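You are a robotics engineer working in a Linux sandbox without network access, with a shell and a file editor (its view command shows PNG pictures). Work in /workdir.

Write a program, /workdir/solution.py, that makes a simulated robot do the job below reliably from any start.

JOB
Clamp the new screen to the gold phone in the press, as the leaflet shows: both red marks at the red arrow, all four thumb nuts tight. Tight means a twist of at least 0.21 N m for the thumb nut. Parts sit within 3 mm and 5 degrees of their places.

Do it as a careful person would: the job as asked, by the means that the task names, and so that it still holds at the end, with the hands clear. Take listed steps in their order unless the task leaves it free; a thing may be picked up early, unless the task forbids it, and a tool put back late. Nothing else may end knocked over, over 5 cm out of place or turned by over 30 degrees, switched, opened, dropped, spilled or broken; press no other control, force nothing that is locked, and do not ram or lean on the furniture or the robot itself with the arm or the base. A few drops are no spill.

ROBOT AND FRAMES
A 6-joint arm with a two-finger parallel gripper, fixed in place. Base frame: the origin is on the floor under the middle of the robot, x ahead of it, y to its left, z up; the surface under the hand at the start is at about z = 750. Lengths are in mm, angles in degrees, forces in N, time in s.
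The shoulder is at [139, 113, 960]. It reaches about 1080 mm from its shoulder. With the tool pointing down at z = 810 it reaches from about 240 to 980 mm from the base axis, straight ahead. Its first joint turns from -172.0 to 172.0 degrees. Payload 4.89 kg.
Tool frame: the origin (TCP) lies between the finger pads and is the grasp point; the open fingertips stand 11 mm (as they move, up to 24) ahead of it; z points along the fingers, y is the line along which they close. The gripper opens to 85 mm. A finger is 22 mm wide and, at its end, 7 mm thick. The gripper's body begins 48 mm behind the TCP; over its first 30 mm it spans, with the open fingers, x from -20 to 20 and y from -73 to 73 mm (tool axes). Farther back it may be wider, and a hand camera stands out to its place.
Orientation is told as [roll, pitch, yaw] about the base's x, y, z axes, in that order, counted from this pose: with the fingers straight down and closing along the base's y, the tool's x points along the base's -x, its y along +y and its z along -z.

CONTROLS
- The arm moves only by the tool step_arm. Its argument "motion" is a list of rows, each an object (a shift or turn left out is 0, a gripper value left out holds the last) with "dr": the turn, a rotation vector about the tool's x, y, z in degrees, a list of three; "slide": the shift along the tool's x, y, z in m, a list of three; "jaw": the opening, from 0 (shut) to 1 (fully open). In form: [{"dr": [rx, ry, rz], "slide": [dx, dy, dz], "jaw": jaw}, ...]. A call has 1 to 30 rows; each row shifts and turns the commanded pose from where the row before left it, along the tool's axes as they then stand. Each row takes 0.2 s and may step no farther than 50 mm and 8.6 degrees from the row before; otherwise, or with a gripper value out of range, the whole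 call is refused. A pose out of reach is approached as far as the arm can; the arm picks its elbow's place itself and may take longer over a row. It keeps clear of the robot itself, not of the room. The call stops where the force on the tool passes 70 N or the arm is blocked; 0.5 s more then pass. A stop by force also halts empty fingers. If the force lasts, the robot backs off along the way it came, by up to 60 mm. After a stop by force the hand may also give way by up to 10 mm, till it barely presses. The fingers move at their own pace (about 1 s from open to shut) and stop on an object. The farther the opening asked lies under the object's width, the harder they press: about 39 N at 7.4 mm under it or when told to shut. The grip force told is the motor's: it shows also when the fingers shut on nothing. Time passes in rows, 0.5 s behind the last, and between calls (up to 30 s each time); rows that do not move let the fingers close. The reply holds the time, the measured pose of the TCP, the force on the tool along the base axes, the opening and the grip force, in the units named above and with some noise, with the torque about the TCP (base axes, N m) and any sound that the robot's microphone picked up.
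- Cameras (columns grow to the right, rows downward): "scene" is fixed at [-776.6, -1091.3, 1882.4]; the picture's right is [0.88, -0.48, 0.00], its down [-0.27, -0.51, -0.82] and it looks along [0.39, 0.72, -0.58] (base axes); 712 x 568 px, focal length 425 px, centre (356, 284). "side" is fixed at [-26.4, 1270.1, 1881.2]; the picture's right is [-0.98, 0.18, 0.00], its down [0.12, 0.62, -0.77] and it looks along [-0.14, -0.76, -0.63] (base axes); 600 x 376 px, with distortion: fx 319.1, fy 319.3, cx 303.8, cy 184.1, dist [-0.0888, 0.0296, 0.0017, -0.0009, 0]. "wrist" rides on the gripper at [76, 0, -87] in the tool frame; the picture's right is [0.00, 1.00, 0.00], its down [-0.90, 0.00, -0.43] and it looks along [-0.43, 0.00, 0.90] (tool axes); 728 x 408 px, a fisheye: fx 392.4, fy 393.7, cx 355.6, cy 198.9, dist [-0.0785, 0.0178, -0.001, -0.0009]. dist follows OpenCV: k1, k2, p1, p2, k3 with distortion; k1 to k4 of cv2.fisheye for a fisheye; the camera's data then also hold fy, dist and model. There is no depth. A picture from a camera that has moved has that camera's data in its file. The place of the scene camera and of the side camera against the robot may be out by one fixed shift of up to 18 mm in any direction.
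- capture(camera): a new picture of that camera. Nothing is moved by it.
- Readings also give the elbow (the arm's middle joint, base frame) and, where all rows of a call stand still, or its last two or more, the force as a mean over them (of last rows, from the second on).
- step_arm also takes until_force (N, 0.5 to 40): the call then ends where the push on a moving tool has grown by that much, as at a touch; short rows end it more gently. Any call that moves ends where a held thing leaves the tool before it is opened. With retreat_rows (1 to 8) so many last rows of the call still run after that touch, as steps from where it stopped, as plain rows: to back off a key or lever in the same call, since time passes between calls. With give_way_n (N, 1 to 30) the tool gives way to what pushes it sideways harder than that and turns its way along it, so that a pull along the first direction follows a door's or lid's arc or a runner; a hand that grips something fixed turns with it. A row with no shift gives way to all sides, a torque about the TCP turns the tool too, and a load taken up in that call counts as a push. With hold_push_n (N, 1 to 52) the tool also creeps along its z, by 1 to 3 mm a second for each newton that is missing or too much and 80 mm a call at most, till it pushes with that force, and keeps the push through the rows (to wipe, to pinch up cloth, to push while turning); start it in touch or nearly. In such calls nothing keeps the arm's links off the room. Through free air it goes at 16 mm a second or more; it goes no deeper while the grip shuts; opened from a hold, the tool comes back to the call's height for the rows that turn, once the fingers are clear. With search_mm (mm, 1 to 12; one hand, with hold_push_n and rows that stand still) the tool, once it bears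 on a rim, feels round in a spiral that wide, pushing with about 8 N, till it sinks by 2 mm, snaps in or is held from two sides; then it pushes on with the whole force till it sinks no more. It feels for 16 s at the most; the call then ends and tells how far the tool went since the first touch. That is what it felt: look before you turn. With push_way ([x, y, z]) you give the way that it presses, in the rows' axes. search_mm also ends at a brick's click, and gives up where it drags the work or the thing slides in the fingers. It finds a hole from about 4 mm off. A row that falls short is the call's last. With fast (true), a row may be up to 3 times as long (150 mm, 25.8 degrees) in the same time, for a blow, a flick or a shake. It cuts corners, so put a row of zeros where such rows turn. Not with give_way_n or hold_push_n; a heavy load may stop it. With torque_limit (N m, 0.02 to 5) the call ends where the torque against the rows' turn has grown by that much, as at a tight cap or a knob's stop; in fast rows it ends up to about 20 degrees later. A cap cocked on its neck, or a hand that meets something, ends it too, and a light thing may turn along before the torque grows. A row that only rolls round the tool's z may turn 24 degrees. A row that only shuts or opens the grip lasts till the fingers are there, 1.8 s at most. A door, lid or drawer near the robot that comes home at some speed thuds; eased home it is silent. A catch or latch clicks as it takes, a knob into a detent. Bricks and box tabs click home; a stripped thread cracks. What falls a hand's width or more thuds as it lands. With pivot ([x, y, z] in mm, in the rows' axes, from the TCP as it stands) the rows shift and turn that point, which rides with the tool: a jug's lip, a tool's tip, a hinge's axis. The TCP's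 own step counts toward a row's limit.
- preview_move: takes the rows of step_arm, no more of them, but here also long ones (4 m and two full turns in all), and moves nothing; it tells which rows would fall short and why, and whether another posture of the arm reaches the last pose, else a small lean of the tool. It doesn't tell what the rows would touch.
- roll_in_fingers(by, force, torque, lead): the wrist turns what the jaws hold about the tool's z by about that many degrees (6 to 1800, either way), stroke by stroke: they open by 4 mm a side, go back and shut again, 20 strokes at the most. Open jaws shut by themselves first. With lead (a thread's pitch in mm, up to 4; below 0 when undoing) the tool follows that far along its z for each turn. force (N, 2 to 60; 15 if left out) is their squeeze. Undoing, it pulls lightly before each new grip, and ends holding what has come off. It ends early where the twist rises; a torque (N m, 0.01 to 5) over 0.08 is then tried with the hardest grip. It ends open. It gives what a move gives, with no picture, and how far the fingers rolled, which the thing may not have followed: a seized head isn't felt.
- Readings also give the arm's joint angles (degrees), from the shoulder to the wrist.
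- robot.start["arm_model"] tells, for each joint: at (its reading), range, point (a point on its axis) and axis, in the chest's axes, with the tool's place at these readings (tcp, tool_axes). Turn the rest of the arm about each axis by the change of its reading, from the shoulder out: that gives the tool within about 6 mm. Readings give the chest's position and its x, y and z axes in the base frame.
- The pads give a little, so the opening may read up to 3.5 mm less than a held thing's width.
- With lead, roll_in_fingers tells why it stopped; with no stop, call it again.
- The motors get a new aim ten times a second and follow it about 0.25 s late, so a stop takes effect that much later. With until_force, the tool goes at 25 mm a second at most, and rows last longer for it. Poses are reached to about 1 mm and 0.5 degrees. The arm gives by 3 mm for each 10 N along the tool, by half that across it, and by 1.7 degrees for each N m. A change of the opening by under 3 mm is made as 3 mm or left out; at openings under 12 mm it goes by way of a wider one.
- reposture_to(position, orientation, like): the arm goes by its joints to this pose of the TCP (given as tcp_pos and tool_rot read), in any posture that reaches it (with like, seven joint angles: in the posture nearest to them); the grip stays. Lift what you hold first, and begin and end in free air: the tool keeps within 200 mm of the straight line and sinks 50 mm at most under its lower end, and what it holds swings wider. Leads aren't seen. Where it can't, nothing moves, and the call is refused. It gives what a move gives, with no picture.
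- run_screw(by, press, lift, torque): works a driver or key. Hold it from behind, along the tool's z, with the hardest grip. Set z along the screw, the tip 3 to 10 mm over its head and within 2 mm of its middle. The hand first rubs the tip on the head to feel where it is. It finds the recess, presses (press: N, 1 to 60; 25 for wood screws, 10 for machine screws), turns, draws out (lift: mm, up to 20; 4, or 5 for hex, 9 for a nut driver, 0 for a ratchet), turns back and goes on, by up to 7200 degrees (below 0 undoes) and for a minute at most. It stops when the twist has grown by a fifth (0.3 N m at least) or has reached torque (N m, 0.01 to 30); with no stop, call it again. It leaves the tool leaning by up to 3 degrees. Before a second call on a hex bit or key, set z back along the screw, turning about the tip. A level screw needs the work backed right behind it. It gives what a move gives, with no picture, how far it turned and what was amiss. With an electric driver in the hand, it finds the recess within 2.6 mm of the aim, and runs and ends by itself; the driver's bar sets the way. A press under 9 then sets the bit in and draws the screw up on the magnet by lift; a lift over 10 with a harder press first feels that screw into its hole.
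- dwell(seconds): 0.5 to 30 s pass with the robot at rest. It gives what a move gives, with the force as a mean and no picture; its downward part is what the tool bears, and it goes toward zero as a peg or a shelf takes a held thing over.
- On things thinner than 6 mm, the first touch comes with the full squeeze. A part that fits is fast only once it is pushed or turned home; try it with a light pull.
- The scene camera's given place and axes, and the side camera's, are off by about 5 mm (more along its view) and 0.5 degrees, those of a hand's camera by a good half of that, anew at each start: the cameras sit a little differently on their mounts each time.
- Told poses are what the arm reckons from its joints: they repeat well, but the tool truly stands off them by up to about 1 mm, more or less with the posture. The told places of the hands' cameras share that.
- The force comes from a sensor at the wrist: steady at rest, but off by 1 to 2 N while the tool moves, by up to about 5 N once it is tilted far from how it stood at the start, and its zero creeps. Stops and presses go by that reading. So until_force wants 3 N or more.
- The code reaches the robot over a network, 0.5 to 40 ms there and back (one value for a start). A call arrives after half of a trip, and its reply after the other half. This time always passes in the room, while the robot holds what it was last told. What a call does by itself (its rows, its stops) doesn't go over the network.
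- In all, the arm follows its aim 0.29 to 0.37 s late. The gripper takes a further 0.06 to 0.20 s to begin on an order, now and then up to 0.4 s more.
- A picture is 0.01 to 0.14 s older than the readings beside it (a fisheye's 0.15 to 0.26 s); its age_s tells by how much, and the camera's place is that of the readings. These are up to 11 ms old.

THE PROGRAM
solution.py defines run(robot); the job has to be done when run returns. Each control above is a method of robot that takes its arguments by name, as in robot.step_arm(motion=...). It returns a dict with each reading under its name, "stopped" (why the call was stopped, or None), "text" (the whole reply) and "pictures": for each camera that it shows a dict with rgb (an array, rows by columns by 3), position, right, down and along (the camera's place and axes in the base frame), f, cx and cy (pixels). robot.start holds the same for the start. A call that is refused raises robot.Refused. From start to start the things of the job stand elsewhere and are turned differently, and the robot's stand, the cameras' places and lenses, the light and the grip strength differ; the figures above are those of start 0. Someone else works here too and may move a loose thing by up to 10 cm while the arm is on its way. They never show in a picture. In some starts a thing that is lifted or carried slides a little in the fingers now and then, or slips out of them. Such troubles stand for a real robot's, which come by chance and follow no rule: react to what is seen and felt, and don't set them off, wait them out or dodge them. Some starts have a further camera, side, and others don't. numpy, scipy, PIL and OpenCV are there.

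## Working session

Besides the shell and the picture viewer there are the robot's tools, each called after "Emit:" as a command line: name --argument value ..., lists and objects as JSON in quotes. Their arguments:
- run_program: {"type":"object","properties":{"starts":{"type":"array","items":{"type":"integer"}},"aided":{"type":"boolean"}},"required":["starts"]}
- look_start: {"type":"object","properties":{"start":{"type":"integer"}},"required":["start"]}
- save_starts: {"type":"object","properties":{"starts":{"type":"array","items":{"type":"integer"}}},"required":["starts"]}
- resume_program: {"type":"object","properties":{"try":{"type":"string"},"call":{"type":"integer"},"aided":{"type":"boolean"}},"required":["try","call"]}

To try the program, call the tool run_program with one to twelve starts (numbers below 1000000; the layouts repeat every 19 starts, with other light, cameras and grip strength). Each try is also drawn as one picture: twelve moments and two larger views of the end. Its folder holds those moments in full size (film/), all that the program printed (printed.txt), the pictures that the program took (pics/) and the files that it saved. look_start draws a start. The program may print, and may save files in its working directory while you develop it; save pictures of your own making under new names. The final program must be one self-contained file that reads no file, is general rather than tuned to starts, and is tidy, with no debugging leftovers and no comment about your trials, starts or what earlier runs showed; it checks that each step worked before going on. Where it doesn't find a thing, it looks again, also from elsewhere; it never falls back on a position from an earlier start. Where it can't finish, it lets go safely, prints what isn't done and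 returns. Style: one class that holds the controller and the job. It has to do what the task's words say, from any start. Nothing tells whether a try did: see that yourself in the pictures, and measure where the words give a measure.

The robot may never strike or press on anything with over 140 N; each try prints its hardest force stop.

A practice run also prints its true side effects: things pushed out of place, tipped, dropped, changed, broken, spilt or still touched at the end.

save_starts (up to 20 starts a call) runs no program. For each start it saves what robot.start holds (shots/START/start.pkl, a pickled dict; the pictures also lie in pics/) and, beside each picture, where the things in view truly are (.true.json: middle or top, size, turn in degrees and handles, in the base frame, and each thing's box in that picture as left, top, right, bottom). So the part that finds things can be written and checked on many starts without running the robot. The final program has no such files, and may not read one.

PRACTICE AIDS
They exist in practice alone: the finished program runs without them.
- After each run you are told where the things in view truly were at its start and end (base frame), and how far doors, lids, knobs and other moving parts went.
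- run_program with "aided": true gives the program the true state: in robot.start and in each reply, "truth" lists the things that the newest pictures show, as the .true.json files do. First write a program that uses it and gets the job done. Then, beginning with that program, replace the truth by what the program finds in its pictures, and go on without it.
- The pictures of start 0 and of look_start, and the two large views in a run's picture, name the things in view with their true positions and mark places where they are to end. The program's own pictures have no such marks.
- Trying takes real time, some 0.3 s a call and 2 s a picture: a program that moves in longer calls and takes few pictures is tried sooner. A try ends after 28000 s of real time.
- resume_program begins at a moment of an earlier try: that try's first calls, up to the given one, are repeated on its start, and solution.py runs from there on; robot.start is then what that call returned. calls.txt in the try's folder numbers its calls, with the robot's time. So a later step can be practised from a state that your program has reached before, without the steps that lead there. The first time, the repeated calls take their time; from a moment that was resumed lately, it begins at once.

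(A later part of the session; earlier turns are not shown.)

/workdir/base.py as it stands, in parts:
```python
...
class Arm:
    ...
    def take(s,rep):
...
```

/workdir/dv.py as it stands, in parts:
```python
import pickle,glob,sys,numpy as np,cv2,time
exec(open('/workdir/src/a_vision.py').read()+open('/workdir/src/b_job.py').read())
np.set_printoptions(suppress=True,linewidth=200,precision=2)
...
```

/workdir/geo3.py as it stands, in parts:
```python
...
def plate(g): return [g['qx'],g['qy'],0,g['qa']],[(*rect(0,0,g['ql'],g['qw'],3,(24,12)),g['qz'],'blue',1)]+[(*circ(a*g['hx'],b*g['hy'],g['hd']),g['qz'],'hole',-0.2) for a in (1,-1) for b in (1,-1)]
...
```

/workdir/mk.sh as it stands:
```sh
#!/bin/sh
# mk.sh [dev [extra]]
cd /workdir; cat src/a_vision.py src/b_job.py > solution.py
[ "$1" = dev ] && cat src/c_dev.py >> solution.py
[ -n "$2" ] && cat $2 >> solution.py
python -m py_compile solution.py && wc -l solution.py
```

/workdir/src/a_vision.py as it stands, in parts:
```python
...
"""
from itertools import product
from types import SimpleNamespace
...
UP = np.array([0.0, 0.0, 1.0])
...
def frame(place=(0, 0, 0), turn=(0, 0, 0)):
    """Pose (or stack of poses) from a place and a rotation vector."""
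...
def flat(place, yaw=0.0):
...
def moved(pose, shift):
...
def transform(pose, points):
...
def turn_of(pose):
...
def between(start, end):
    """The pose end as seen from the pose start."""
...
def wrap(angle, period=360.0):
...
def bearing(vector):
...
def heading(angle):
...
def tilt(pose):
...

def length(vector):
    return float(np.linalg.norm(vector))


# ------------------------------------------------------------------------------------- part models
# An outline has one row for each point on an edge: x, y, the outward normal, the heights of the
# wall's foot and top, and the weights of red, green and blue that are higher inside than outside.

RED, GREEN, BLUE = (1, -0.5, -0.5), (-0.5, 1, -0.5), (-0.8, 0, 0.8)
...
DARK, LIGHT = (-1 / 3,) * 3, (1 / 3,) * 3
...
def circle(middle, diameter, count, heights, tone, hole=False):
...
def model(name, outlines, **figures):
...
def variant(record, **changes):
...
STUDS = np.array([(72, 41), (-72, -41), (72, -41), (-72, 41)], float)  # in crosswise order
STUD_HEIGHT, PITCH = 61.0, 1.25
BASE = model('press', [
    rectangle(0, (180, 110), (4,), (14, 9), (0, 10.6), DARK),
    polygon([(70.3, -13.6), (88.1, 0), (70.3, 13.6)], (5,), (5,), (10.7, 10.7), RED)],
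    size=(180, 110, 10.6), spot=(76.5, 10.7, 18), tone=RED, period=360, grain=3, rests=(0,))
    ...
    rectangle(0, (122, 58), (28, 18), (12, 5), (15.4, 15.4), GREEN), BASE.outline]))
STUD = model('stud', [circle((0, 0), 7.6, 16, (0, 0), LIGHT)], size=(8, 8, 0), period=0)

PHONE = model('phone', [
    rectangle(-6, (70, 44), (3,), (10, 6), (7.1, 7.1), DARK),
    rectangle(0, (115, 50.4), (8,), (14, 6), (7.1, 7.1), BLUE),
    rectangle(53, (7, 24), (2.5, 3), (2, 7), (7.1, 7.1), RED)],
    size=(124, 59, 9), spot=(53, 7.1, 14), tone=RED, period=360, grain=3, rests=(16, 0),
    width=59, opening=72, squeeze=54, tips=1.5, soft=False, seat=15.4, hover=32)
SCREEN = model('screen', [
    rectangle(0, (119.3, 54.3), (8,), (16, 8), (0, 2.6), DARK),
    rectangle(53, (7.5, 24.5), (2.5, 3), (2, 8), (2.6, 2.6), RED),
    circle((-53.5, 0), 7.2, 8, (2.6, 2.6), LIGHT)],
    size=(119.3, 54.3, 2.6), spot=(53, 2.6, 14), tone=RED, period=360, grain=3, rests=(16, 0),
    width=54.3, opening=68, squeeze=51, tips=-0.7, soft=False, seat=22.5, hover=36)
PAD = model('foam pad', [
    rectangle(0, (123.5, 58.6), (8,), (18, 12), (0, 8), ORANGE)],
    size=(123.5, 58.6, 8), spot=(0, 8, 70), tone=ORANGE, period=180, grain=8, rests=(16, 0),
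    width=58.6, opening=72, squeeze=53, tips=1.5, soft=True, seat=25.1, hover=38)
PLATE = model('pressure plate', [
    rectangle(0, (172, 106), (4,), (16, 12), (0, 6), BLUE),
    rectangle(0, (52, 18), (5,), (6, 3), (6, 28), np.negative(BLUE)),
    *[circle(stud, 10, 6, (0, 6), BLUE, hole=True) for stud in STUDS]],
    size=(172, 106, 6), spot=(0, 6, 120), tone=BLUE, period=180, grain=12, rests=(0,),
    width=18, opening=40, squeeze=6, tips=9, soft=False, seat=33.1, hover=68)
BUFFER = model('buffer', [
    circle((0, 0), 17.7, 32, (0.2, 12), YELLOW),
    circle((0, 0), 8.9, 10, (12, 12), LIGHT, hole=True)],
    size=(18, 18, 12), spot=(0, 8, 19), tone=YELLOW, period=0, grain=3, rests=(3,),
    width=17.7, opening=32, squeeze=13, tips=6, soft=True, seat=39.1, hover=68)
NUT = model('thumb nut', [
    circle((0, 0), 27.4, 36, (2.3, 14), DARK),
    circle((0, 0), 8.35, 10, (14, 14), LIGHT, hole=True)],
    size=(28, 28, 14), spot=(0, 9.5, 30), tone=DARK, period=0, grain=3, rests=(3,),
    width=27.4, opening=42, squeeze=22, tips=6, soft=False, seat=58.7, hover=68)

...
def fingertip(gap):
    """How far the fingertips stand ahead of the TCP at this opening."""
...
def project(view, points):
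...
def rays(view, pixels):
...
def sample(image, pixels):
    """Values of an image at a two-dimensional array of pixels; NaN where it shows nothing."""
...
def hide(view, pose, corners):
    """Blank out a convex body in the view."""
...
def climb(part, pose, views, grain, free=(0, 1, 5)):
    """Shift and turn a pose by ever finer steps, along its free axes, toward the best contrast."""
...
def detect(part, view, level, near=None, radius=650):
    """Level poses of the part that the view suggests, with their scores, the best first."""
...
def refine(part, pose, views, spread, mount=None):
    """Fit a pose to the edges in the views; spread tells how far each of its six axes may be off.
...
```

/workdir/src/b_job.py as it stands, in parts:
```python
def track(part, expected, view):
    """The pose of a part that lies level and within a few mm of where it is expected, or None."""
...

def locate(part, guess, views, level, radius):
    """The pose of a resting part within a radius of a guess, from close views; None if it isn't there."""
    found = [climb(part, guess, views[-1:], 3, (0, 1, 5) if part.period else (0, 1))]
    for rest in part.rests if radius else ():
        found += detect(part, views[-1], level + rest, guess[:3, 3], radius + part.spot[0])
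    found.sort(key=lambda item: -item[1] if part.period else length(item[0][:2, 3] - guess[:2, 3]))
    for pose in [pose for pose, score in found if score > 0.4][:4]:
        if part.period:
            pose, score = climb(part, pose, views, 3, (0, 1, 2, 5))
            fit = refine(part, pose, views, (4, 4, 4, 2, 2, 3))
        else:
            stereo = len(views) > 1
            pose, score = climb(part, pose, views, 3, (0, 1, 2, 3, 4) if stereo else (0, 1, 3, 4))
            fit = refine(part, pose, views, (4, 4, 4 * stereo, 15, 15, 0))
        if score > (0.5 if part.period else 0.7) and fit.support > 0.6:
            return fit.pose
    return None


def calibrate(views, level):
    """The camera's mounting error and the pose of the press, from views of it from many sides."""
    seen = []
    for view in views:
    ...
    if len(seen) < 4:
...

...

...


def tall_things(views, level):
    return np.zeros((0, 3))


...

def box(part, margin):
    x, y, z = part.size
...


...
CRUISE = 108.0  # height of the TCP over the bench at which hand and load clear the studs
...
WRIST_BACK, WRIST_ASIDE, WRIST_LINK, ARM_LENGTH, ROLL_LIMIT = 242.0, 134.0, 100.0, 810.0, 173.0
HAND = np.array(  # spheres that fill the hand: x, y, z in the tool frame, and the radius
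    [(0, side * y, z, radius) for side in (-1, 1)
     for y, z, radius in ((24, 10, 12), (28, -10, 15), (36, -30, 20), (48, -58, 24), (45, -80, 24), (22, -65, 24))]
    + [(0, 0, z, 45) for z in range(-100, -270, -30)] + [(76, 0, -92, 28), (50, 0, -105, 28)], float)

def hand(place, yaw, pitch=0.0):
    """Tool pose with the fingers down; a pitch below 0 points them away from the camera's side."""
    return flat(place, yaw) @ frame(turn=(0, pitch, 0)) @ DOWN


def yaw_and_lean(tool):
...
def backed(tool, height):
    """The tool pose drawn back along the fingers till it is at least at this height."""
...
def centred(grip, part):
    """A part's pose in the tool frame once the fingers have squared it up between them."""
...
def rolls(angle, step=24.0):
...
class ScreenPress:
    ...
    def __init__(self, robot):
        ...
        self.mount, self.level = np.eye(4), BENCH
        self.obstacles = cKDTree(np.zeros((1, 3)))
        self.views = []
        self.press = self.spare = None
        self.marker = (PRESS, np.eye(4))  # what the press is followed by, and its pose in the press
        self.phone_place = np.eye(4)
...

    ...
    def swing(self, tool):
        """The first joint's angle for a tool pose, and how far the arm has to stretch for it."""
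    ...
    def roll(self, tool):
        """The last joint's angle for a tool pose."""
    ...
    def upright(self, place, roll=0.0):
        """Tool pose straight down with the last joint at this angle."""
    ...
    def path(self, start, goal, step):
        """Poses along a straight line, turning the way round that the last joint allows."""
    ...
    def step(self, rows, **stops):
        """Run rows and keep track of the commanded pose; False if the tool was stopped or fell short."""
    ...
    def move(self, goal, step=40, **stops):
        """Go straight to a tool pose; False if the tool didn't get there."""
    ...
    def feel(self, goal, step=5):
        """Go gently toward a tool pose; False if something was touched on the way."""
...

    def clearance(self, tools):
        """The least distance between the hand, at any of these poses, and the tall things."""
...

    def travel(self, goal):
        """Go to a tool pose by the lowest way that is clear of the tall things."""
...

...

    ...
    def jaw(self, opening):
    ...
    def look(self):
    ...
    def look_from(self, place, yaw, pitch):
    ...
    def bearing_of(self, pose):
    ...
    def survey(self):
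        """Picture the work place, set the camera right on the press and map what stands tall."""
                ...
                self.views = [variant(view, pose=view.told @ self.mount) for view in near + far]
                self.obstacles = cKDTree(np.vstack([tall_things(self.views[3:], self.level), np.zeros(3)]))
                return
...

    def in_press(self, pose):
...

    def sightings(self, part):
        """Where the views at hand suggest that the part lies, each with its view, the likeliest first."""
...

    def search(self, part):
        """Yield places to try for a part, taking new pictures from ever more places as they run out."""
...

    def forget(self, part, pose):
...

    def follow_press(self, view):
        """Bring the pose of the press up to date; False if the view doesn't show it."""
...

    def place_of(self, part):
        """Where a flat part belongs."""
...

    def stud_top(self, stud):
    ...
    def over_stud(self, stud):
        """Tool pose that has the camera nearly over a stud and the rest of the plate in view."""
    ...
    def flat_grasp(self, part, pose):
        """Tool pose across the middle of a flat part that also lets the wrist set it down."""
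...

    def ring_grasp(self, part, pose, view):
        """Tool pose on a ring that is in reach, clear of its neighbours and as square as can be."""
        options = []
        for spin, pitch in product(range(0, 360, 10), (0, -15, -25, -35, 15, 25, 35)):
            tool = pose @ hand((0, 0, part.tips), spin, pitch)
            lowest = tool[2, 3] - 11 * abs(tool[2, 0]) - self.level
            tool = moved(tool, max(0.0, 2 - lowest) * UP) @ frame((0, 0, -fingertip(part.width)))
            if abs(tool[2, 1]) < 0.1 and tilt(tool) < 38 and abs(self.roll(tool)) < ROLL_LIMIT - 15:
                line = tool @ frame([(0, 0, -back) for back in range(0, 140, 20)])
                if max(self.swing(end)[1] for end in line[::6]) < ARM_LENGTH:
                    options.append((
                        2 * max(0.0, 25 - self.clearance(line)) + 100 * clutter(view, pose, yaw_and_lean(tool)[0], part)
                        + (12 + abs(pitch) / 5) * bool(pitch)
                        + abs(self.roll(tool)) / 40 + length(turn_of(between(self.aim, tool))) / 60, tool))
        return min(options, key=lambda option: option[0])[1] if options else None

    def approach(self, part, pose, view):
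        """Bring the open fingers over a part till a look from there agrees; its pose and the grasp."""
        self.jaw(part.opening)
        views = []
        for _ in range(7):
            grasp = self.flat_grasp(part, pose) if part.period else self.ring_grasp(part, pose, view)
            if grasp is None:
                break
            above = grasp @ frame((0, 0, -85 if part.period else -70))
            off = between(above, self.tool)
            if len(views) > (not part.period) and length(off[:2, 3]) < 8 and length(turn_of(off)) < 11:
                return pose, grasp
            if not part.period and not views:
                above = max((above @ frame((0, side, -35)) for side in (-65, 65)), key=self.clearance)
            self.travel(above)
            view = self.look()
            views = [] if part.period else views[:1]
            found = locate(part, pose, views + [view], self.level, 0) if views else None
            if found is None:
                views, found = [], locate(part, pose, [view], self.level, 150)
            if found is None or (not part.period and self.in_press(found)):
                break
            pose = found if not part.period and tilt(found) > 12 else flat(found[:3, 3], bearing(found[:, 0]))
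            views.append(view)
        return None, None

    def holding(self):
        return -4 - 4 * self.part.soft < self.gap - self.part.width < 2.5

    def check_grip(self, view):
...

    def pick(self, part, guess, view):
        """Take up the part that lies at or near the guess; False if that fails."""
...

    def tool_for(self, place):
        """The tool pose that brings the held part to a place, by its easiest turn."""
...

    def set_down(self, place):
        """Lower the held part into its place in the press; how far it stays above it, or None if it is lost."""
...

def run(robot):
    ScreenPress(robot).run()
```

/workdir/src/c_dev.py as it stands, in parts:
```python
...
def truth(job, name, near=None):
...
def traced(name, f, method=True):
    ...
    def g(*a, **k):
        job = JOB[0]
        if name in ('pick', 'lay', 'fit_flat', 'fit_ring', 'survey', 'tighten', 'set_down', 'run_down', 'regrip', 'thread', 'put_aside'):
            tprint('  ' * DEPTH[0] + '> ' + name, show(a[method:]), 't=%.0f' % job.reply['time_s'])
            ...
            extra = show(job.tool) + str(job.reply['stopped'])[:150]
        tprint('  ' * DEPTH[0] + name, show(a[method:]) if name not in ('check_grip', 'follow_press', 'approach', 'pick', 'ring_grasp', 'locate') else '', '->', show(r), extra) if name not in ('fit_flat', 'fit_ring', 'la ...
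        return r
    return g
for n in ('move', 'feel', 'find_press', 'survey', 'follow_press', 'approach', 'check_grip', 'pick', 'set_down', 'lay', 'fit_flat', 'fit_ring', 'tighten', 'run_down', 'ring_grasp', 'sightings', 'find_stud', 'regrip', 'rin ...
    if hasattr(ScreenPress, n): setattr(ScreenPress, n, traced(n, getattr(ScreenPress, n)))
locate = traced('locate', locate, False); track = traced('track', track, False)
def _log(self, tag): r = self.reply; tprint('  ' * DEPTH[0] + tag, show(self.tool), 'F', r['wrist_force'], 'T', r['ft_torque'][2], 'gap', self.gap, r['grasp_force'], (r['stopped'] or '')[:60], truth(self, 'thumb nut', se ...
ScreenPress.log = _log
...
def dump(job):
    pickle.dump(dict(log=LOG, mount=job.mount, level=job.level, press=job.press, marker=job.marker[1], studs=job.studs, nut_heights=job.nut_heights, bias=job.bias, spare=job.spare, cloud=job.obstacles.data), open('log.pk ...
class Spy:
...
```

View /workdir/v/a.png

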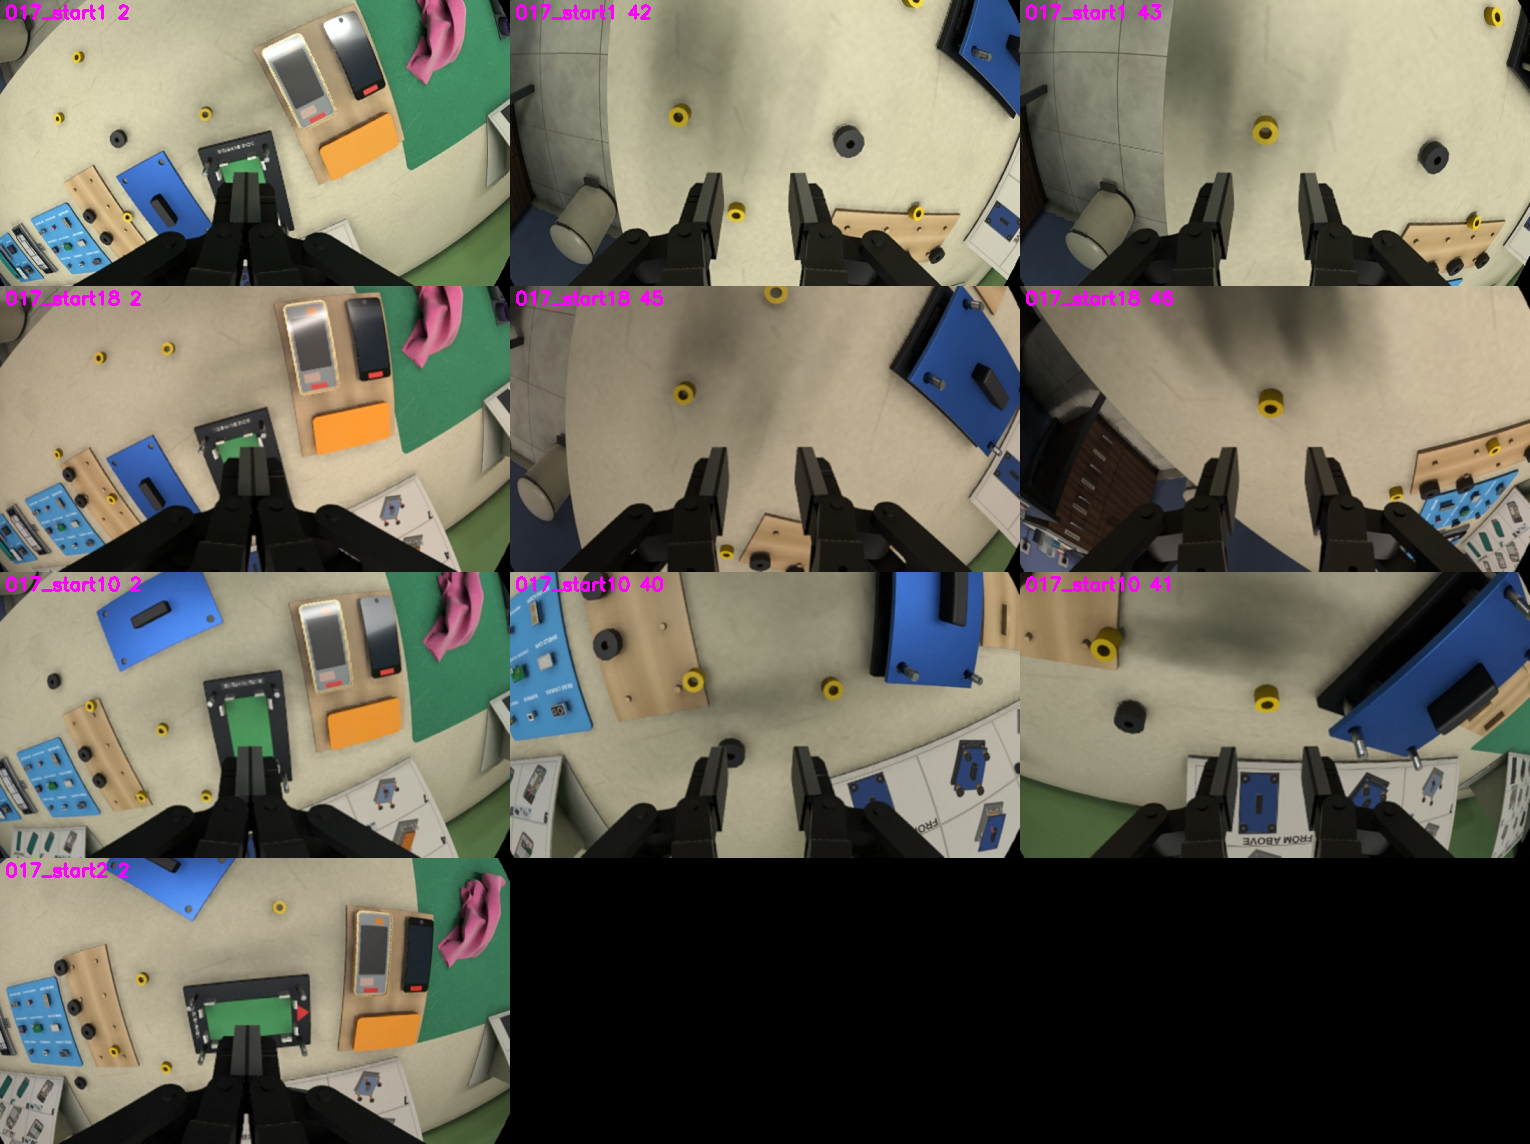

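```bash
cd /workdir && cp src/b_job.py src/b_job_v1.py && python - <<'E'
s=open('src/a_vision.py').read()
s=s.replace("circle((0, 0), 7.6, 16, (0, 0), LIGHT)","circle((0, 0), 6.3, 16, (0, 0), LIGHT)")
s=s.replace("from itertools import product","from itertools import chain, islice, product")
s=s.replace("""BUFFER = model(""","""PLATE_RIM = variant(PLATE, outline=PLATE.outline[:-24])  # without the holes, which the rings cover
BUFFER = model(""")
s=s.replace("grain=3, rests=(3,),","grain=3, rests=(3, 39),")
s=s.replace("""def length(vector):""","""def angle_between(pose, other):
    return tilt(between(pose, other))


def length(vector):""")
s=s.replace("""    return float(np.linalg.norm(vector))
""","""    return float(np.linalg.norm(vector))


def apart(pose, other):
    \"\"\"The level distance between two poses.\"\"\"
    return length(pose[:2, 3] - other[:2, 3])
""")
s=s.replace("""def angle_between(pose, other):
    return tilt(between(pose, other))


""","")
open('src/a_vision.py','w').write(s)

s=open('src/b_job.py').read()
def sub(a,b,new):
    global s
    i=s.index(a); j=s.index(b,i) if b else len(s)
    s=s[:i]+new+s[j:]
sub("def locate(","def calibrate(",'''def locate(part, guess, views, level, radius):
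    """The pose of a resting part within a radius of a guess, from close views; None if it isn't there."""
    found = [climb(part, guess, views[-1:], 3, (0, 1, 5) if part.period else (0, 1))]
    for rest in part.rests if radius else ():
        found += detect(part, views[-1], level + rest, guess[:3, 3], radius + part.spot[0])
    found.sort(key=lambda item: -item[1] if part.period else apart(item[0], guess) // 12 - item[1])
    for pose in [pose for pose, score in found if score > 0.4][:5]:
        if part.period:
            pose, score = climb(part, pose, views, 3, (0, 1, 2, 5))
            fit = refine(part, pose, views, (4, 4, 4, 2, 2, 3))
        else:
            stereo = len(views) > 1
            pose, score = max((climb(part, start, views, 3, (0, 1, 2, 3, 4) if stereo else (0, 1, 3, 4))
                               for start in (flat(pose[:3, 3]), pose)), key=lambda item: item[1])
            fit = refine(part, pose, views, (4, 4, 4 * stereo, 15, 15, 0))
        if score > (0.5 if part.period else 0.7) and fit.support > 0.6:
            return fit.pose
    return None


''')
sub("def tall_things(","def box(",'''def depth_points(view, neighbours):
    """Points in space for those pixels of a view that match both of its neighbours at one depth."""
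    def mean(image):
        return cv2.blur(image, (7, 7))

    def grey(source, pixels):
        image = np.nan_to_num(sample(source.log, pixels).mean(-1))
        return image, mean(image), np.sqrt(np.maximum(mean(image * image) - mean(image) ** 2, 1e-6))

    def likeness(other, points):
        image, average, spread = grey(other, project(other, points))
        return (mean(own * image) - own_average * average) / (own_spread * spread)

    rows, columns = view.log.shape[:2]
    pixels = np.stack(np.meshgrid(np.arange(0, columns, 2.0), np.arange(0, rows, 2.0)), -1)
    lines, (own, own_average, own_spread) = rays(view, pixels), grey(view, pixels)
    depths = 1 / np.linspace(1 / 1100, 1 / 190, 70)
    scores = np.array([np.min([likeness(other, view.pose[:3, 3] + depth * lines) for other in neighbours], 0)
                       for depth in depths])
    best = scores.argmax(0)
    rival = np.where(abs(np.arange(len(depths))[:, None, None] - best) > 3, scores, -1).max(0)
    sure = (scores.max(0) > np.maximum(0.8, rival + 0.15)) & (own_spread > 0.03) & (mean(np.float32(own == 0)) == 0)
    return (view.pose[:3, 3] + depths[best][..., None] * lines)[sure]


def tall_things(views, level):
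    """Points on whatever stands tall on the bench, from a row of views."""
    clouds = [depth_points(view, (left, right)) for left, view, right in zip(views, views[1:], views[2:])]
    clouds = [points[points[:, 2] > level + 35] for points in clouds]
    cloud = np.vstack(clouds)
    counts = np.array([cKDTree(points).query_ball_point(cloud, 10, return_length=True) for points in clouds])
    return 6 * np.unique((cloud[((counts >= 3).sum(0) >= 2) & (counts.sum(0) >= 20)] / 6).round(), axis=0)


def clutter(part, pose, view, yaws):
    """For each yaw of the hand, how many edges the view shows where the fingers come down beside a ring."""
    view = variant(view, rgb=view.rgb.copy(), log=view.log.copy())
    hide(view, pose, box(part, 2))
    slope = np.hypot(*np.gradient(view.log, axis=(0, 1))).max(-1)
    span = np.linspace(part.width / 2 + 3, part.opening / 2 + 11, 12)
    prints = [(x, side * y, 3) for x in np.linspace(-14, 14, 20) for y in span for side in (-1, 1)]
    edges = sample(slope, project(view, transform(frame(pose[:3, 3], np.outer(yaws, UP)), prints)))
    return np.nan_to_num(np.clip(10 * edges - 0.3, 0, 1), nan=0.08).mean(1)


''')
s=s.replace("""        self.obstacles = cKDTree(np.zeros((1, 3)))
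        self.views = []
        self.press = self.spare = None
""","""        self.obstacles = cKDTree(np.zeros((1, 3)))
        self.views, self.homes = [], {}  # pictures of the bench; where the flat parts lay
        self.press = None
""")
sub("    def clearance(","    def travel(",'''    def clearance(self, tools, obstacles=None):
        """The least distance between the hand, at any of these poses, and the obstacles."""
        return float(((obstacles or self.obstacles).query(transform(tools, HAND[:, :3]))[0] - HAND[:, 3]).min())

    def obstacles_with(self, points):
        return cKDTree(np.vstack([self.obstacles.data, points]))

''')
s=s.replace("self.obstacles = cKDTree(np.vstack([tall_things(self.views[3:], self.level), np.zeros(3)]))","self.obstacles = self.obstacles_with(tall_things(self.views[3:], self.level))")
s=s.replace("""

def hand(place""","""
PRESS_BULK = np.array(  # points on the loaded press: the rims of its base and plate, the handle, the nuts
    [(x, y, z) for x, y in BASE.outline[:46, :2] for z in (10, 39)] + [(x, 0, 55) for x in range(-24, 25, 6)]
    + [(*stud + 11 * heading(angle)[:2], z) for stud in STUDS for angle in range(0, 360, 45) for z in (50, 65)])


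def hand(place""")
sub("    def sightings(","    def search(",'''    def may_lie(self, pose):
        """Whether a ring seen at this pose can be a loose one, on the bench or on the plate."""
        height = pose[2, 3] - self.level
        if not self.in_press(pose):
            return -4 < height < 22
        return 33 < height < 47 and min(apart(pose, frame(self.stud_top(stud))) for stud in range(4)) > 9

    def sightings(self, part):
        """Where the views at hand suggest that the part lies, each with its view, the likeliest first."""
        for view, stud in product(self.views, () if part.period else STUDS):
            hide(view, self.press @ frame((*stud, BUFFER.seat)), box(variant(NUT, size=(18, 18, 30)), 0))
        found = [(pose, score, view) for view in self.views for rest in part.rests
                 for pose, score in detect(part, view, self.level + rest)
                 if (score > 0.5 if part.period else score > 0.7 and self.may_lie(pose))]
        found.sort(key=lambda item: -item[1] - 0.2 * any(
            view is not item[2] and apart(pose, item[0]) < 7 for pose, _, view in found))
        kept = []
        for pose, _, view in found:
            if all(apart(pose, other) > part.size[1] for other, _ in kept):
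                kept.append((pose, view))
        return kept

''')
sub("    def follow_press(","    def place_of(",'''    def follow_press(self, view, slack=2.5):
        """Take over the press's pose from a view if it is off by more than slack; False if it isn't seen."""
        marker, place = self.marker
        expected = self.press @ place
        pose = track(marker, expected, view)
        if pose is None:
            pose = locate(variant(marker, rests=(place[2, 3],)), expected, [view], self.level, 150)
        if pose is not None:
            turn = wrap(bearing(pose[:, 0]) - bearing(expected[:, 0]), marker.period)
            if max(apart(pose, expected), 1.5 * abs(turn)) > slack:
                press = flat(pose[:3, 3], bearing(expected[:, 0]) + turn) @ np.linalg.inv(place)
                self.press = flat((*press[:2, 3], self.level), bearing(press[:, 0]))
        return pose is not None

    def find_press_again(self):
        """Look at the press from higher up, from one side after the other."""
        for turn, height in ((0, 250), (-60, 250), (60, 250), (0, 350)):
            yaw = self.bearing_of(self.press) + turn
            view = self.look_from(self.press[:3, 3] + height * UP - 40 * heading(yaw), yaw, 0)
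            if self.part:
                self.check_grip(view)
            if self.follow_press(view):
                return
        raise RuntimeError('the press is no longer seen')

''')
sub("    def ring_grasp(","    def holding(",'''    def ring_grasp(self, part, pose, view):
        """Tool pose on a ring that is in reach, clear of its neighbours and as square as can be."""
        obstacles = self.obstacles_with(transform(self.press, PRESS_BULK))
        tools, costs = [], []
        for spin, pitch in product(range(0, 360, 10), (0, -15, -25, -35, 15, 25, 35)):
            tool = pose @ hand((0, 0, part.tips), spin, pitch)
            lowest = tool[2, 3] - 11 * abs(tool[2, 0]) - self.level
            tool = moved(tool, max(0.0, 2 - lowest) * UP) @ frame((0, 0, -fingertip(part.width)))
            if abs(tool[2, 1]) < 0.1 and tilt(tool) < 38 and abs(self.roll(tool)) < ROLL_LIMIT - 15:
                line = tool @ frame([(0, 0, -back) for back in range(0, 140, 20)])
                if max(self.swing(end)[1] for end in line[::6]) < ARM_LENGTH:
                    room = self.clearance(line, obstacles)
                    tools.append(tool)
                    costs.append(max(0.0, 25 - room) + 3 * max(0.0, 10 - room)
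                                 + (12 + abs(pitch) / 5) * bool(pitch) + abs(self.roll(tool)) / 30)
        if not tools:
            return None
        return tools[np.argmin(costs + 60 * clutter(part, pose, view, [yaw_and_lean(tool)[0] for tool in tools]))]

    def approach_flat(self, part, pose, view):
        """Bring the open fingers over a flat part till a look from there agrees: pose, view and grasp."""
        for _ in range(5):
            self.travel(self.flat_grasp(part, pose) @ frame((0, 0, -85)))
            view = self.look()
            pose = locate(part, pose, [view], self.level, 150)
            if pose is None:
                break
            pose = flat(pose[:3, 3], bearing(pose[:, 0]))
            grasp = self.flat_grasp(part, pose)
            if apart(grasp, self.tool) < 8 and length(turn_of(between(grasp, self.tool))) < 11:
                return pose, view, grasp
        return None

    def approach_ring(self, part, pose, view):
        """Measure a ring from beside its grasp and from over it, till both agree: pose, view and grasp."""
        for _ in range(5):
            planned, grasp = pose, self.ring_grasp(part, pose, view)
            if grasp is None:
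                break
            self.travel(max((grasp @ frame((0, side, -105)) for side in (-65, 65)),
                            key=lambda tool: min(40, self.clearance(tool)) - self.swing(tool)[1] / 100))
            view = self.look()
            found = locate(part, planned, [view], self.level, 150)
            if found is None:
                break
            pose = flat(found[:3, 3])
            if apart(pose, planned) > 15:
                continue
            self.travel(moved(grasp, (pose - planned)[:3, 3] * (1, 1, 0)) @ frame((0, 0, -70)))
            found = locate(part, found, [view, self.look()], self.level, 0)
            if found is not None:
                if not self.may_lie(found):
                    break
                pose = found if tilt(found) > 9 else flat(found[:3, 3])
                if tilt(between(planned, found)) < 9.5:
                    return pose, view, moved(grasp, (pose - planned)[:3, 3])
        return None

''')
sub("    def pick(","    def tool_for(",'''    def take(self, part, pose, grasp):
        """Close the fingers on a part and lift it; False if that fails."""
        self.move(grasp @ frame((0, 0, -55)))
        if not self.feel(grasp):
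            if between(self.tool, grasp)[2, 3] > 4:
                self.obstacles = self.obstacles_with(transform(self.tool, [(0, -24, 24), (0, 24, 24)]))
                self.rise()
                return False
            self.move(self.aim @ frame((0, 0, fingertip(part.opening) - fingertip(part.width) - 1.5)))
        self.jaw(part.squeeze)
        self.part, self.grip = part, centred(between(self.tool, pose), part)
        if self.holding():
            self.move(self.aim @ frame((0, 0, -12)), 6)
            self.rise()
            if self.check_grip(self.look()):
                return True
        self.let_go()
        return False

    def fetch(self, part, hints):
        """Find a part, at the hinted places first, and take it up."""
        approach = self.approach_flat if part.period else self.approach_ring
        for guess, view in islice(chain(hints, self.search(part)), 14):
            pose = guess
            for _ in range(3):
                self.jaw(part.opening)
                found = approach(part, pose, view)
                if found is None:
                    break
                pose, view, grasp = found
                if part.period and not self.in_press(pose):
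                    self.homes[part.name] = pose
                if self.take(part, pose, grasp):
                    self.forget(part, pose)
                    return
            self.forget(part, guess)
        raise RuntimeError(f'no {part.name} could be found and taken up')

    def let_go(self):
        self.jaw(self.part.width + 11)
        self.part = self.grip = None
        self.rise(CRUISE + 12)

''')
sub("    def set_down(","\n\ndef run(robot)",'''    def height_over(self, place):
        return (self.tool @ self.grip)[2, 3] - place[2, 3]

    def set_down(self, place):
        """Lower the held part into its place in the press; False if it is caught on the way."""
        part = self.part
        above = moved(place, (part.hover + self.level - place[2, 3]) * UP)
        self.travel(self.tool_for(above))
        for _ in range(3):
            if not self.check_grip(self.look()):
                return False
            if apart(self.tool_for(above), self.tool) < 1.5:
                break
            self.move(self.tool_for(above))
        self.feel(self.tool_for(moved(place, -5 * UP)), 3)
        for _ in range(3 if part.hover > STUD_HEIGHT else 0):
            if self.holding() and self.height_over(place) > part.play:
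                self.step([{'slide': [0, 0, 0]}] * 3, hold_push_n=6, search_mm=4)
                self.log('search')
                self.aim = self.tool
        return self.height_over(place) < part.play

    def put_aside(self):
        """Set the held part down where it lay, a ring upright where the plate lay; that place and a view."""
        place = self.homes.get(self.part.name, self.homes.get(PLATE.name))
        if not self.part.period:
            place = flat(place[:3, 3], self.bearing_of(place))
        self.travel(self.tool_for(moved(place, 25 * UP)))
        self.feel(self.tool_for(moved(place, -6 * UP)))
        self.let_go()
        return place, self.look()

    # ------------------------------------------------------------------------------------- the job

    def lay(self):
        """Carry the held flat part to the press; True once it is down in its place, or lost."""
        part = self.part
        for _ in range(4):
            over = backed(self.tool_for(self.place_of(part)), self.level + CRUISE + 10)
            aside = 65 + 0.8 * part.size[1]
            self.travel(min((over @ frame((0, side, 0)) for side in (-aside, aside)),
                            key=lambda tool: abs(length(tool[:2, 3] - self.shoulder[:2]) - 450)))
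            view = self.look()
            if not self.check_grip(view):
                return True
            if not self.follow_press(view):
                self.find_press_again()
            elif self.set_down(self.place_of(part)) or not self.holding():
                return True
        return False

    def fit_flat(self, part):
        """Put a flat part into the press; returns its pose in the press."""
        hints = []
        for _ in range(5):
            self.fetch(part, hints)
            if not self.lay():
                hints = [self.put_aside()]
                continue
            self.let_go()
            view = self.look()
            if part is not PLATE:
                self.marker = (BASE, np.eye(4))
                self.follow_press(view, 0)
            place = self.place_of(part)
            pose = track(part, place, view)
            if pose is not None and apart(pose, place) < 2.2 and abs(bearing(between(place, pose)[:, 0])) < 2.5:
                return flat(between(self.press, pose)[:3, 3], bearing(between(self.press, pose)[:, 0]))
            hints = [(place, view)]
        raise RuntimeError(f'the {part.name} is not in its place')

    def find_on_stud(self, shape, stud, height):
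        """Measure a stud's place by its top or by the nut on it."""
        for _ in range(3):
            self.travel(self.over_stud(stud))
            view = self.look()
            if self.part:
                self.check_grip(view)
            self.follow_press(view)
            expected = frame((*self.stud_top(stud)[:2], self.level + height))
            pose = track(shape, expected, view)
            if pose is not None and apart(pose, expected) < 4 and self.tool[2, 3] < self.level + CRUISE + 10:
                self.studs[stud, :2] = between(self.press, pose)[:2, 3]
                return
            self.find_press_again()
        raise RuntimeError(f'the {shape.name} is not seen at corner {stud + 1}')

    def thread(self, stud):
        """Carry the held ring to a stud; True once it is down on it, or lost."""
        for _ in range(3):
            self.find_on_stud(STUD, stud, STUD_HEIGHT)
            place = flat((*self.stud_top(stud)[:2], self.level + self.part.seat), yaw_and_lean(self.aim)[0])
            if not self.holding() or self.set_down(place) or not self.holding():
                return True
        return False

    def ring_on(self, part, stud, height):
        """The pose of the ring on a stud near that height, seen from two sides; None if there is none."""
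        over, views = self.over_stud(stud), []
        for tool in (over @ frame((55, 0, 0)), over):
            self.travel(tool)
            views.append(self.look())
        self.follow_press(views[-1])
        expected = frame((*self.stud_top(stud)[:2], self.level + height))
        for rise in (0, 7, 14, 21):
            pose = locate(part, moved(expected, rise * UP), views, self.level, 0)
            if pose is not None and apart(pose, expected) < 5:
                return pose
        return None

    def fit_ring(self, part, stud):
        """Put a buffer or a nut on a stud."""
        hints = []
        for _ in range(8):
            if not self.part:
                self.fetch(part, hints)
            if tilt(self.grip) > 6 or abs(self.grip[0, 3]) > 4 or not self.thread(stud):
                hints = [self.put_aside()]
                continue
            self.let_go()
            hints, pose = [], self.ring_on(part, stud, part.seat)
            if pose is not None:
                if pose[2, 3] < self.level + part.seat + 3 and tilt(pose) < 12:
                    return
                self.jaw(part.opening)
                grasp = self.upright(pose[:3, 3] + (part.tips + fingertip(part.width)) * UP)
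                self.travel(backed(grasp, self.level + CRUISE + 25))
                self.take(part, pose, grasp)
        raise RuntimeError(f'{part.name} {stud + 1} is not on its stud')

    def nut_grasp(self, stud):
        height = self.level + self.nut_heights[stud] + NUT.tips - 1 + fingertip(NUT.width)
        return self.upright((*self.stud_top(stud)[:2], height), -90)

    def run_down(self, stud, strokes):
        """Spin a nut down by half turns."""
        self.jaw(38)
        self.travel(backed(self.nut_grasp(stud), self.level + CRUISE))
        self.feel(self.nut_grasp(stud))
        for _ in range(strokes):
            self.jaw(NUT.squeeze)
            free = self.step(rolls(180), torque_limit=0.1)
            self.log('stroke')
            self.nut_heights[stud] -= PITCH * (self.roll(self.tool) + 90) / 360
            self.jaw(38)
            if not free:
                break
            self.step(rolls(-180))
            self.move(self.nut_grasp(stud))
        self.rise()

    def log(self, tag):
        pass

    def run(self):
        try:
            self.survey()
            phone = self.fit_flat(PHONE)
            self.phone_place = moved(phone, -phone[2, 3] * UP)
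            self.fit_flat(SCREEN)
            self.fit_flat(PAD)
            self.marker = (PLATE_RIM, self.fit_flat(PLATE))
            for stud in range(4):
                self.fit_ring(BUFFER, stud)
            for stud in range(4):
                self.fit_ring(NUT, stud)
                self.run_down(stud, 11)
                self.ring_on(NUT, stud, self.nut_heights[stud])
        except (RuntimeError, self.robot.Refused) as trouble:
            print(f'Not done: {trouble}.')
''')
open('src/b_job.py','w').write(s)
s=open('src/a_vision.py').read()
for a,b in (("hover=32)","hover=32, play=4)"),("hover=36)","hover=36, play=4)"),("hover=38)","hover=38, play=4)"),("seat=33.1, hover=68)","seat=33.1, hover=68, play=3)"),("seat=39.1, hover=68)","seat=39.1, hover=68, play=4)"),("seat=58.7, hover=68)","seat=58.7, hover=68, play=1.2)")):
    assert a in s; s=s.replace(a,b)
open('src/a_vision.py','w').write(s)
s=open('src/c_dev.py').read()
s=s.replace("('pick', 'lay', 'fit_flat', 'fit_ring', 'survey', 'tighten', 'set_down', 'run_down', 'regrip', 'thread', 'put_aside')","('fetch', 'lay', 'fit_flat', 'fit_ring', 'survey', 'tighten', 'set_down', 'run_down', 'twist', 'thread', 'put_aside', 'find_press_again', 'approach_ring')")
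s=s.replace("'approach', 'check_grip', 'pick',","'approach_flat', 'approach_ring', 'check_grip', 'take', 'fetch', 'find_press_again',")
s=s.replace("('check_grip', 'follow_press', 'approach', 'pick', 'ring_grasp', 'locate')","('check_grip', 'follow_press', 'approach_flat', 'approach_ring', 'take', 'ring_grasp', 'locate')")
s=s.replace("('fit_flat', 'fit_ring', 'lay', 'run_down', 'survey', 'set_down')","('fit_flat', 'fit_ring', 'lay', 'run_down', 'survey', 'fetch')")
s=s.replace("spare=job.spare","homes=job.homes")
s=s.replace("(r['stopped'] or '')[:60], truth(self, 'thumb nut', self.tool))","(r['stopped'] or '')[:60], truth(self, self.part.name if self.part else 'thumb nut', self.tool), r['text'][:260].replace('\\n', ' ') if tag == 'search' else '')")
open('src/c_dev.py','w').write(s)
E
python - <<'E'
import sys; sys.path.insert(0,'/workdir')
from dv import *
print(len(BASE.outline), len(PLATE.outline), len(PLATE_RIM.outline), PRESS_BULK.shape, bool(cKDTree(np.zeros((1,3)))))
print(len(cKDTree(np.zeros((0,3))).query_ball_point(np.zeros((0,3)),10,return_length=True)))
E
./mk.sh dev
```

```text
61 98 74 (165, 3) True
0
1118 solution.py
```

```bash
cd /workdir && sed -i 's/ and apart(pose, expected) < 4 and self.tool\[2, 3\] < self.level + CRUISE + 10:/ and apart(pose, expected) < 4:/' src/b_job.py && ./mk.sh dev
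```

```text
1118 solution.py
```

Emit:
run_program --starts '[18,2,11,1]' --aided true

```text
start 18: the program ran to its end; ended at 417 s after 358 calls; force stops 0; side effects: none; picture: runs/018_start18/film.png
truly, at the start (base frame, mm): press base middle [587.0, -241.0, 781.0], turned -98.0 degrees; gold phone body middle [451.0, -86.0, 770.0], turned -102.0 degrees; new screen middle [470.0, 2.0, 767.0], turned -102.0 degrees; orange foam pad middle [582.0, -68.0, 770.0], turned -12.0 degrees; blue pressure plate middle [560.0, -402.0, 764.0], turned -90.0 degrees; yellow buffer middle [372.0, -264.0, 756.0], turned 177.0 degrees; yellow buffer middle [422.0, -559.0, 756.0], turned -88.0 degrees; yellow buffer middle [328.0, -368.0, 756.0], turned -43.0 degrees; yellow buffer middle [543.0, -491.0, 762.0], turned -10.0 degrees; thumb nut middle [466.0, -554.0, 763.0], turned -90.0 degrees; thumb nut middle [523.0, -569.0, 764.0], turned -143.0 degrees; thumb nut middle [643.0, -541.0, 764.0], turned -114.0 degrees; thumb nut middle [692.0, -481.0, 757.0], turned -106.0 degrees; plywood peg board middle [551.0, -527.0, 755.0], turned -90.0 degrees; sim reader middle [511.0, -641.0, 765.0], turned -92.0 degrees; shield can middle [567.0, -643.0, 764.0], turned -92.0 degrees
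truly, at the end (base frame, mm): press base middle [587.0, -241.0, 781.0], turned -98.0 degrees; gold phone body middle [588.0, -242.0, 770.0], turned -98.0 degrees; new screen middle [483.0, -1.0, 767.0], turned -101.0 degrees; orange foam pad middle [583.0, -68.0, 770.0], turned -12.0 degrees; blue pressure plate middle [560.0, -402.0, 764.0], turned -90.0 degrees; yellow buffer middle [372.0, -264.0, 756.0], turned 177.0 degrees; yellow buffer middle [328.0, -368.0, 756.0], turned -43.0 degrees; yellow buffer middle [543.0, -491.0, 762.0], turned -10.0 degrees; thumb nut middle [466.0, -554.0, 763.0], turned -90.0 degrees; thumb nut middle [523.0, -569.0, 764.0], turned -143.0 degrees; thumb nut middle [643.0, -541.0, 764.0], turned -114.0 degrees; thumb nut middle [692.0, -481.0, 757.0], turned -106.0 degrees; ribbed plywood board middle [506.0, -51.0, 758.0], turned -102.0 degrees; pink cloth middle [445.0, 158.0, 772.0], its own corners [[403.0, 258.0, 751.0], [405.0, 172.0, 751.0], [507.0, 58.0, 751.0], [511.0, 188.0, 751.0]], 24% lying open; press leaflet middle [836.0, -172.0, 883.0], turned -90.0 degrees
Not done: the screen is not in its place.
END t=417 real=556 cpu=57

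start 2: the program ran to its end; ended at 398 s after 335 calls; force stops 0; side effects: sp buffer4 is still touched; picture: runs/018_start2/film.png
truly, at the start (base frame, mm): press base middle [585.0, -73.0, 781.0], turned -2.0 degrees; gold phone body middle [510.0, 114.0, 770.0], turned -95.0 degrees; new screen middle [518.0, 204.0, 767.0], turned -95.0 degrees; orange foam pad middle [638.0, 147.0, 770.0], turned -5.0 degrees; blue pressure plate middle [342.0, -161.0, 764.0], turned 138.0 degrees; yellow buffer middle [436.0, -13.0, 756.0], turned 118.0 degrees; yellow buffer middle [621.0, -311.0, 762.0], turned 97.0 degrees; yellow buffer middle [507.0, -223.0, 756.0], turned 148.0 degrees; yellow buffer middle [662.0, -224.0, 756.0], turned -135.0 degrees; thumb nut middle [460.0, -376.0, 763.0], turned 19.0 degrees; thumb nut middle [533.0, -369.0, 763.0], turned -54.0 degrees; thumb nut middle [579.0, -354.0, 763.0], turned -90.0 degrees; thumb nut middle [697.0, -440.0, 757.0], turned 164.0 degrees; press leaflet middle [808.0, -21.0, 883.0], turned -88.0 degrees; ribbed plywood board middle [561.0, 154.0, 758.0], turned -95.0 degrees; plywood peg board middle [551.0, -327.0, 755.0], turned -90.0 degrees
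truly, at the end (base frame, mm): press base middle [585.0, -73.0, 781.0], turned -2.0 degrees; gold phone body middle [586.0, -73.0, 770.0], turned -2.0 degrees; new screen middle [586.0, -73.0, 774.0], turned -2.0 degrees; orange foam pad middle [586.0, -73.0, 779.0], turned 178.0 degrees; blue pressure plate middle [585.0, -73.0, 797.0], turned 178.0 degrees; yellow buffer middle [436.0, -13.0, 756.0], turned 118.0 degrees; yellow buffer middle [621.0, -311.0, 762.0], turned 97.0 degrees; yellow buffer middle [507.0, -223.0, 756.0], turned 148.0 degrees; yellow buffer middle [621.0, -78.0, 890.0], turned -114.0 degrees; thumb nut middle [460.0, -376.0, 763.0], turned 19.0 degrees; thumb nut middle [533.0, -369.0, 763.0], turned -54.0 degrees; thumb nut middle [579.0, -354.0, 763.0], turned -90.0 degrees; thumb nut middle [697.0, -440.0, 757.0], turned 164.0 degrees; press leaflet middle [808.0, -21.0, 883.0], turned -88.0 degrees; ribbed plywood board middle [561.0, 154.0, 758.0], turned -95.0 degrees; plywood peg board middle [551.0, -327.0, 755.0], turned -90.0 degrees
Not done: the stud is not seen at corner 1.
END t=398 real=494 cpu=66

start 11: the program ran to its end; ended at 412 s after 352 calls; force stops 0; side effects: none; picture: runs/018_start11/film.png
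truly, at the start (base frame, mm): press base middle [572.0, -344.0, 781.0], turned -90.0 degrees; gold phone body middle [482.0, -211.0, 770.0], turned -98.0 degrees; new screen middle [495.0, -121.0, 767.0], turned -98.0 degrees; orange foam pad middle [612.0, -184.0, 770.0], turned -8.0 degrees; blue pressure plate middle [531.0, -475.0, 764.0], turned -88.0 degrees; yellow buffer middle [738.0, -706.0, 756.0], turned -31.0 degrees; yellow buffer middle [391.0, -443.0, 756.0], turned 38.0 degrees; yellow buffer middle [386.0, -643.0, 756.0], turned -67.0 degrees; yellow buffer middle [839.0, -564.0, 756.0], turned -57.0 degrees; thumb nut middle [397.0, -535.0, 757.0], turned -15.0 degrees; thumb nut middle [481.0, -593.0, 763.0], turned 145.0 degrees; thumb nut middle [607.0, -582.0, 763.0], turned 52.0 degrees; thumb nut middle [792.0, -557.0, 757.0], turned -115.0 degrees; ribbed plywood board middle [535.0, -173.0, 758.0], turned -98.0 degrees
truly, at the end (base frame, mm): press base middle [572.0, -344.0, 781.0], turned -90.0 degrees; gold phone body middle [573.0, -345.0, 770.0], turned -90.0 degrees; new screen middle [495.0, -122.0, 767.0], turned -98.0 degrees; orange foam pad middle [612.0, -184.0, 770.0], turned -8.0 degrees; blue pressure plate middle [531.0, -475.0, 764.0], turned -88.0 degrees; yellow buffer middle [738.0, -706.0, 756.0], turned -31.0 degrees; yellow buffer middle [391.0, -443.0, 756.0], turned 38.0 degrees; yellow buffer middle [386.0, -643.0, 756.0], turned -67.0 degrees; yellow buffer middle [839.0, -564.0, 756.0], turned -57.0 degrees; thumb nut middle [397.0, -535.0, 757.0], turned -15.0 degrees; thumb nut middle [481.0, -593.0, 763.0], turned 145.0 degrees; thumb nut middle [607.0, -582.0, 763.0], turned 52.0 degrees; thumb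 nut middle [792.0, -557.0, 757.0], turned -115.0 degrees; ribbed plywood board middle [535.0, -173.0, 758.0], turned -98.0 degrees; pink cloth middle [445.0, 58.0, 772.0], its own corners [[403.0, 158.0, 751.0], [405.0, 72.0, 751.0], [507.0, -42.0, 751.0], [511.0, 87.0, 751.0]], 24% lying open; press leaflet middle [841.0, -300.0, 883.0], turned -97.0 degrees
Not done: the screen is not in its place.
END t=412 real=562 cpu=58

start 1: the program ran to its end; ended at 430 s after 355 calls; force stops 0; side effects: none; picture: runs/018_start1/film.png
truly, at the start (base frame, mm): press base middle [589.0, -249.0, 781.0], turned -100.0 degrees; gold phone body middle [462.0, -115.0, 770.0], turned -88.0 degrees; new screen middle [459.0, -25.0, 767.0], turned -88.0 degrees; orange foam pad middle [585.0, -65.0, 770.0], turned 2.0 degrees; blue pressure plate middle [558.0, -390.0, 764.0], turned -88.0 degrees; yellow buffer middle [332.0, -495.0, 756.0], turned -39.0 degrees; yellow buffer middle [269.0, -399.0, 756.0], turned -93.0 degrees; yellow buffer middle [547.0, -472.0, 759.0], turned 46.0 degrees; yellow buffer middle [449.0, -251.0, 756.0], turned -124.0 degrees; thumb nut middle [420.0, -396.0, 757.0], turned -110.0 degrees; thumb nut middle [516.0, -555.0, 763.0], turned -90.0 degrees; thumb nut middle [573.0, -555.0, 763.0], turned -90.0 degrees; thumb nut middle [647.0, -553.0, 763.0], turned 24.0 degrees; ribbed plywood board middle [507.0, -68.0, 758.0], turned -88.0 degrees; pink cloth middle [445.0, 158.0, 772.0], its own corners [[403.0, 258.0, 751.0], [405.0, 172.0, 751.0], [507.0, 58.0, 751.0], [511.0, 188.0, 751.0]], 24% lying open; press leaflet middle [813.0, -330.0, 883.0], turned -90.0 degrees
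truly, at the end (base frame, mm): press base middle [589.0, -249.0, 781.0], turned -100.0 degrees; gold phone body middle [589.0, -249.0, 770.0], turned -100.0 degrees; new screen middle [467.0, -26.0, 767.0], turned -87.0 degrees; orange foam pad middle [585.0, -65.0, 770.0], turned 2.0 degrees; blue pressure plate middle [558.0, -390.0, 764.0], turned -88.0 degrees; yellow buffer middle [332.0, -495.0, 756.0], turned -39.0 degrees; yellow buffer middle [547.0, -472.0, 759.0], turned 46.0 degrees; yellow buffer middle [449.0, -251.0, 756.0], turned -124.0 degrees; thumb nut middle [420.0, -396.0, 757.0], turned -110.0 degrees; thumb nut middle [516.0, -555.0, 763.0], turned -90.0 degrees; thumb nut middle [573.0, -555.0, 763.0], turned -90.0 degrees; thumb nut middle [647.0, -553.0, 763.0], turned 24.0 degrees; ribbed plywood board middle [507.0, -68.0, 758.0], turned -88.0 degrees; pink cloth middle [445.0, 158.0, 772.0], its own corners [[403.0, 258.0, 751.0], [405.0, 172.0, 751.0], [507.0, 58.0, 751.0], [511.0, 188.0, 751.0]], 24% lying open
Not done: the screen is not in its place.
END t=430 real=570 cpu=57
```

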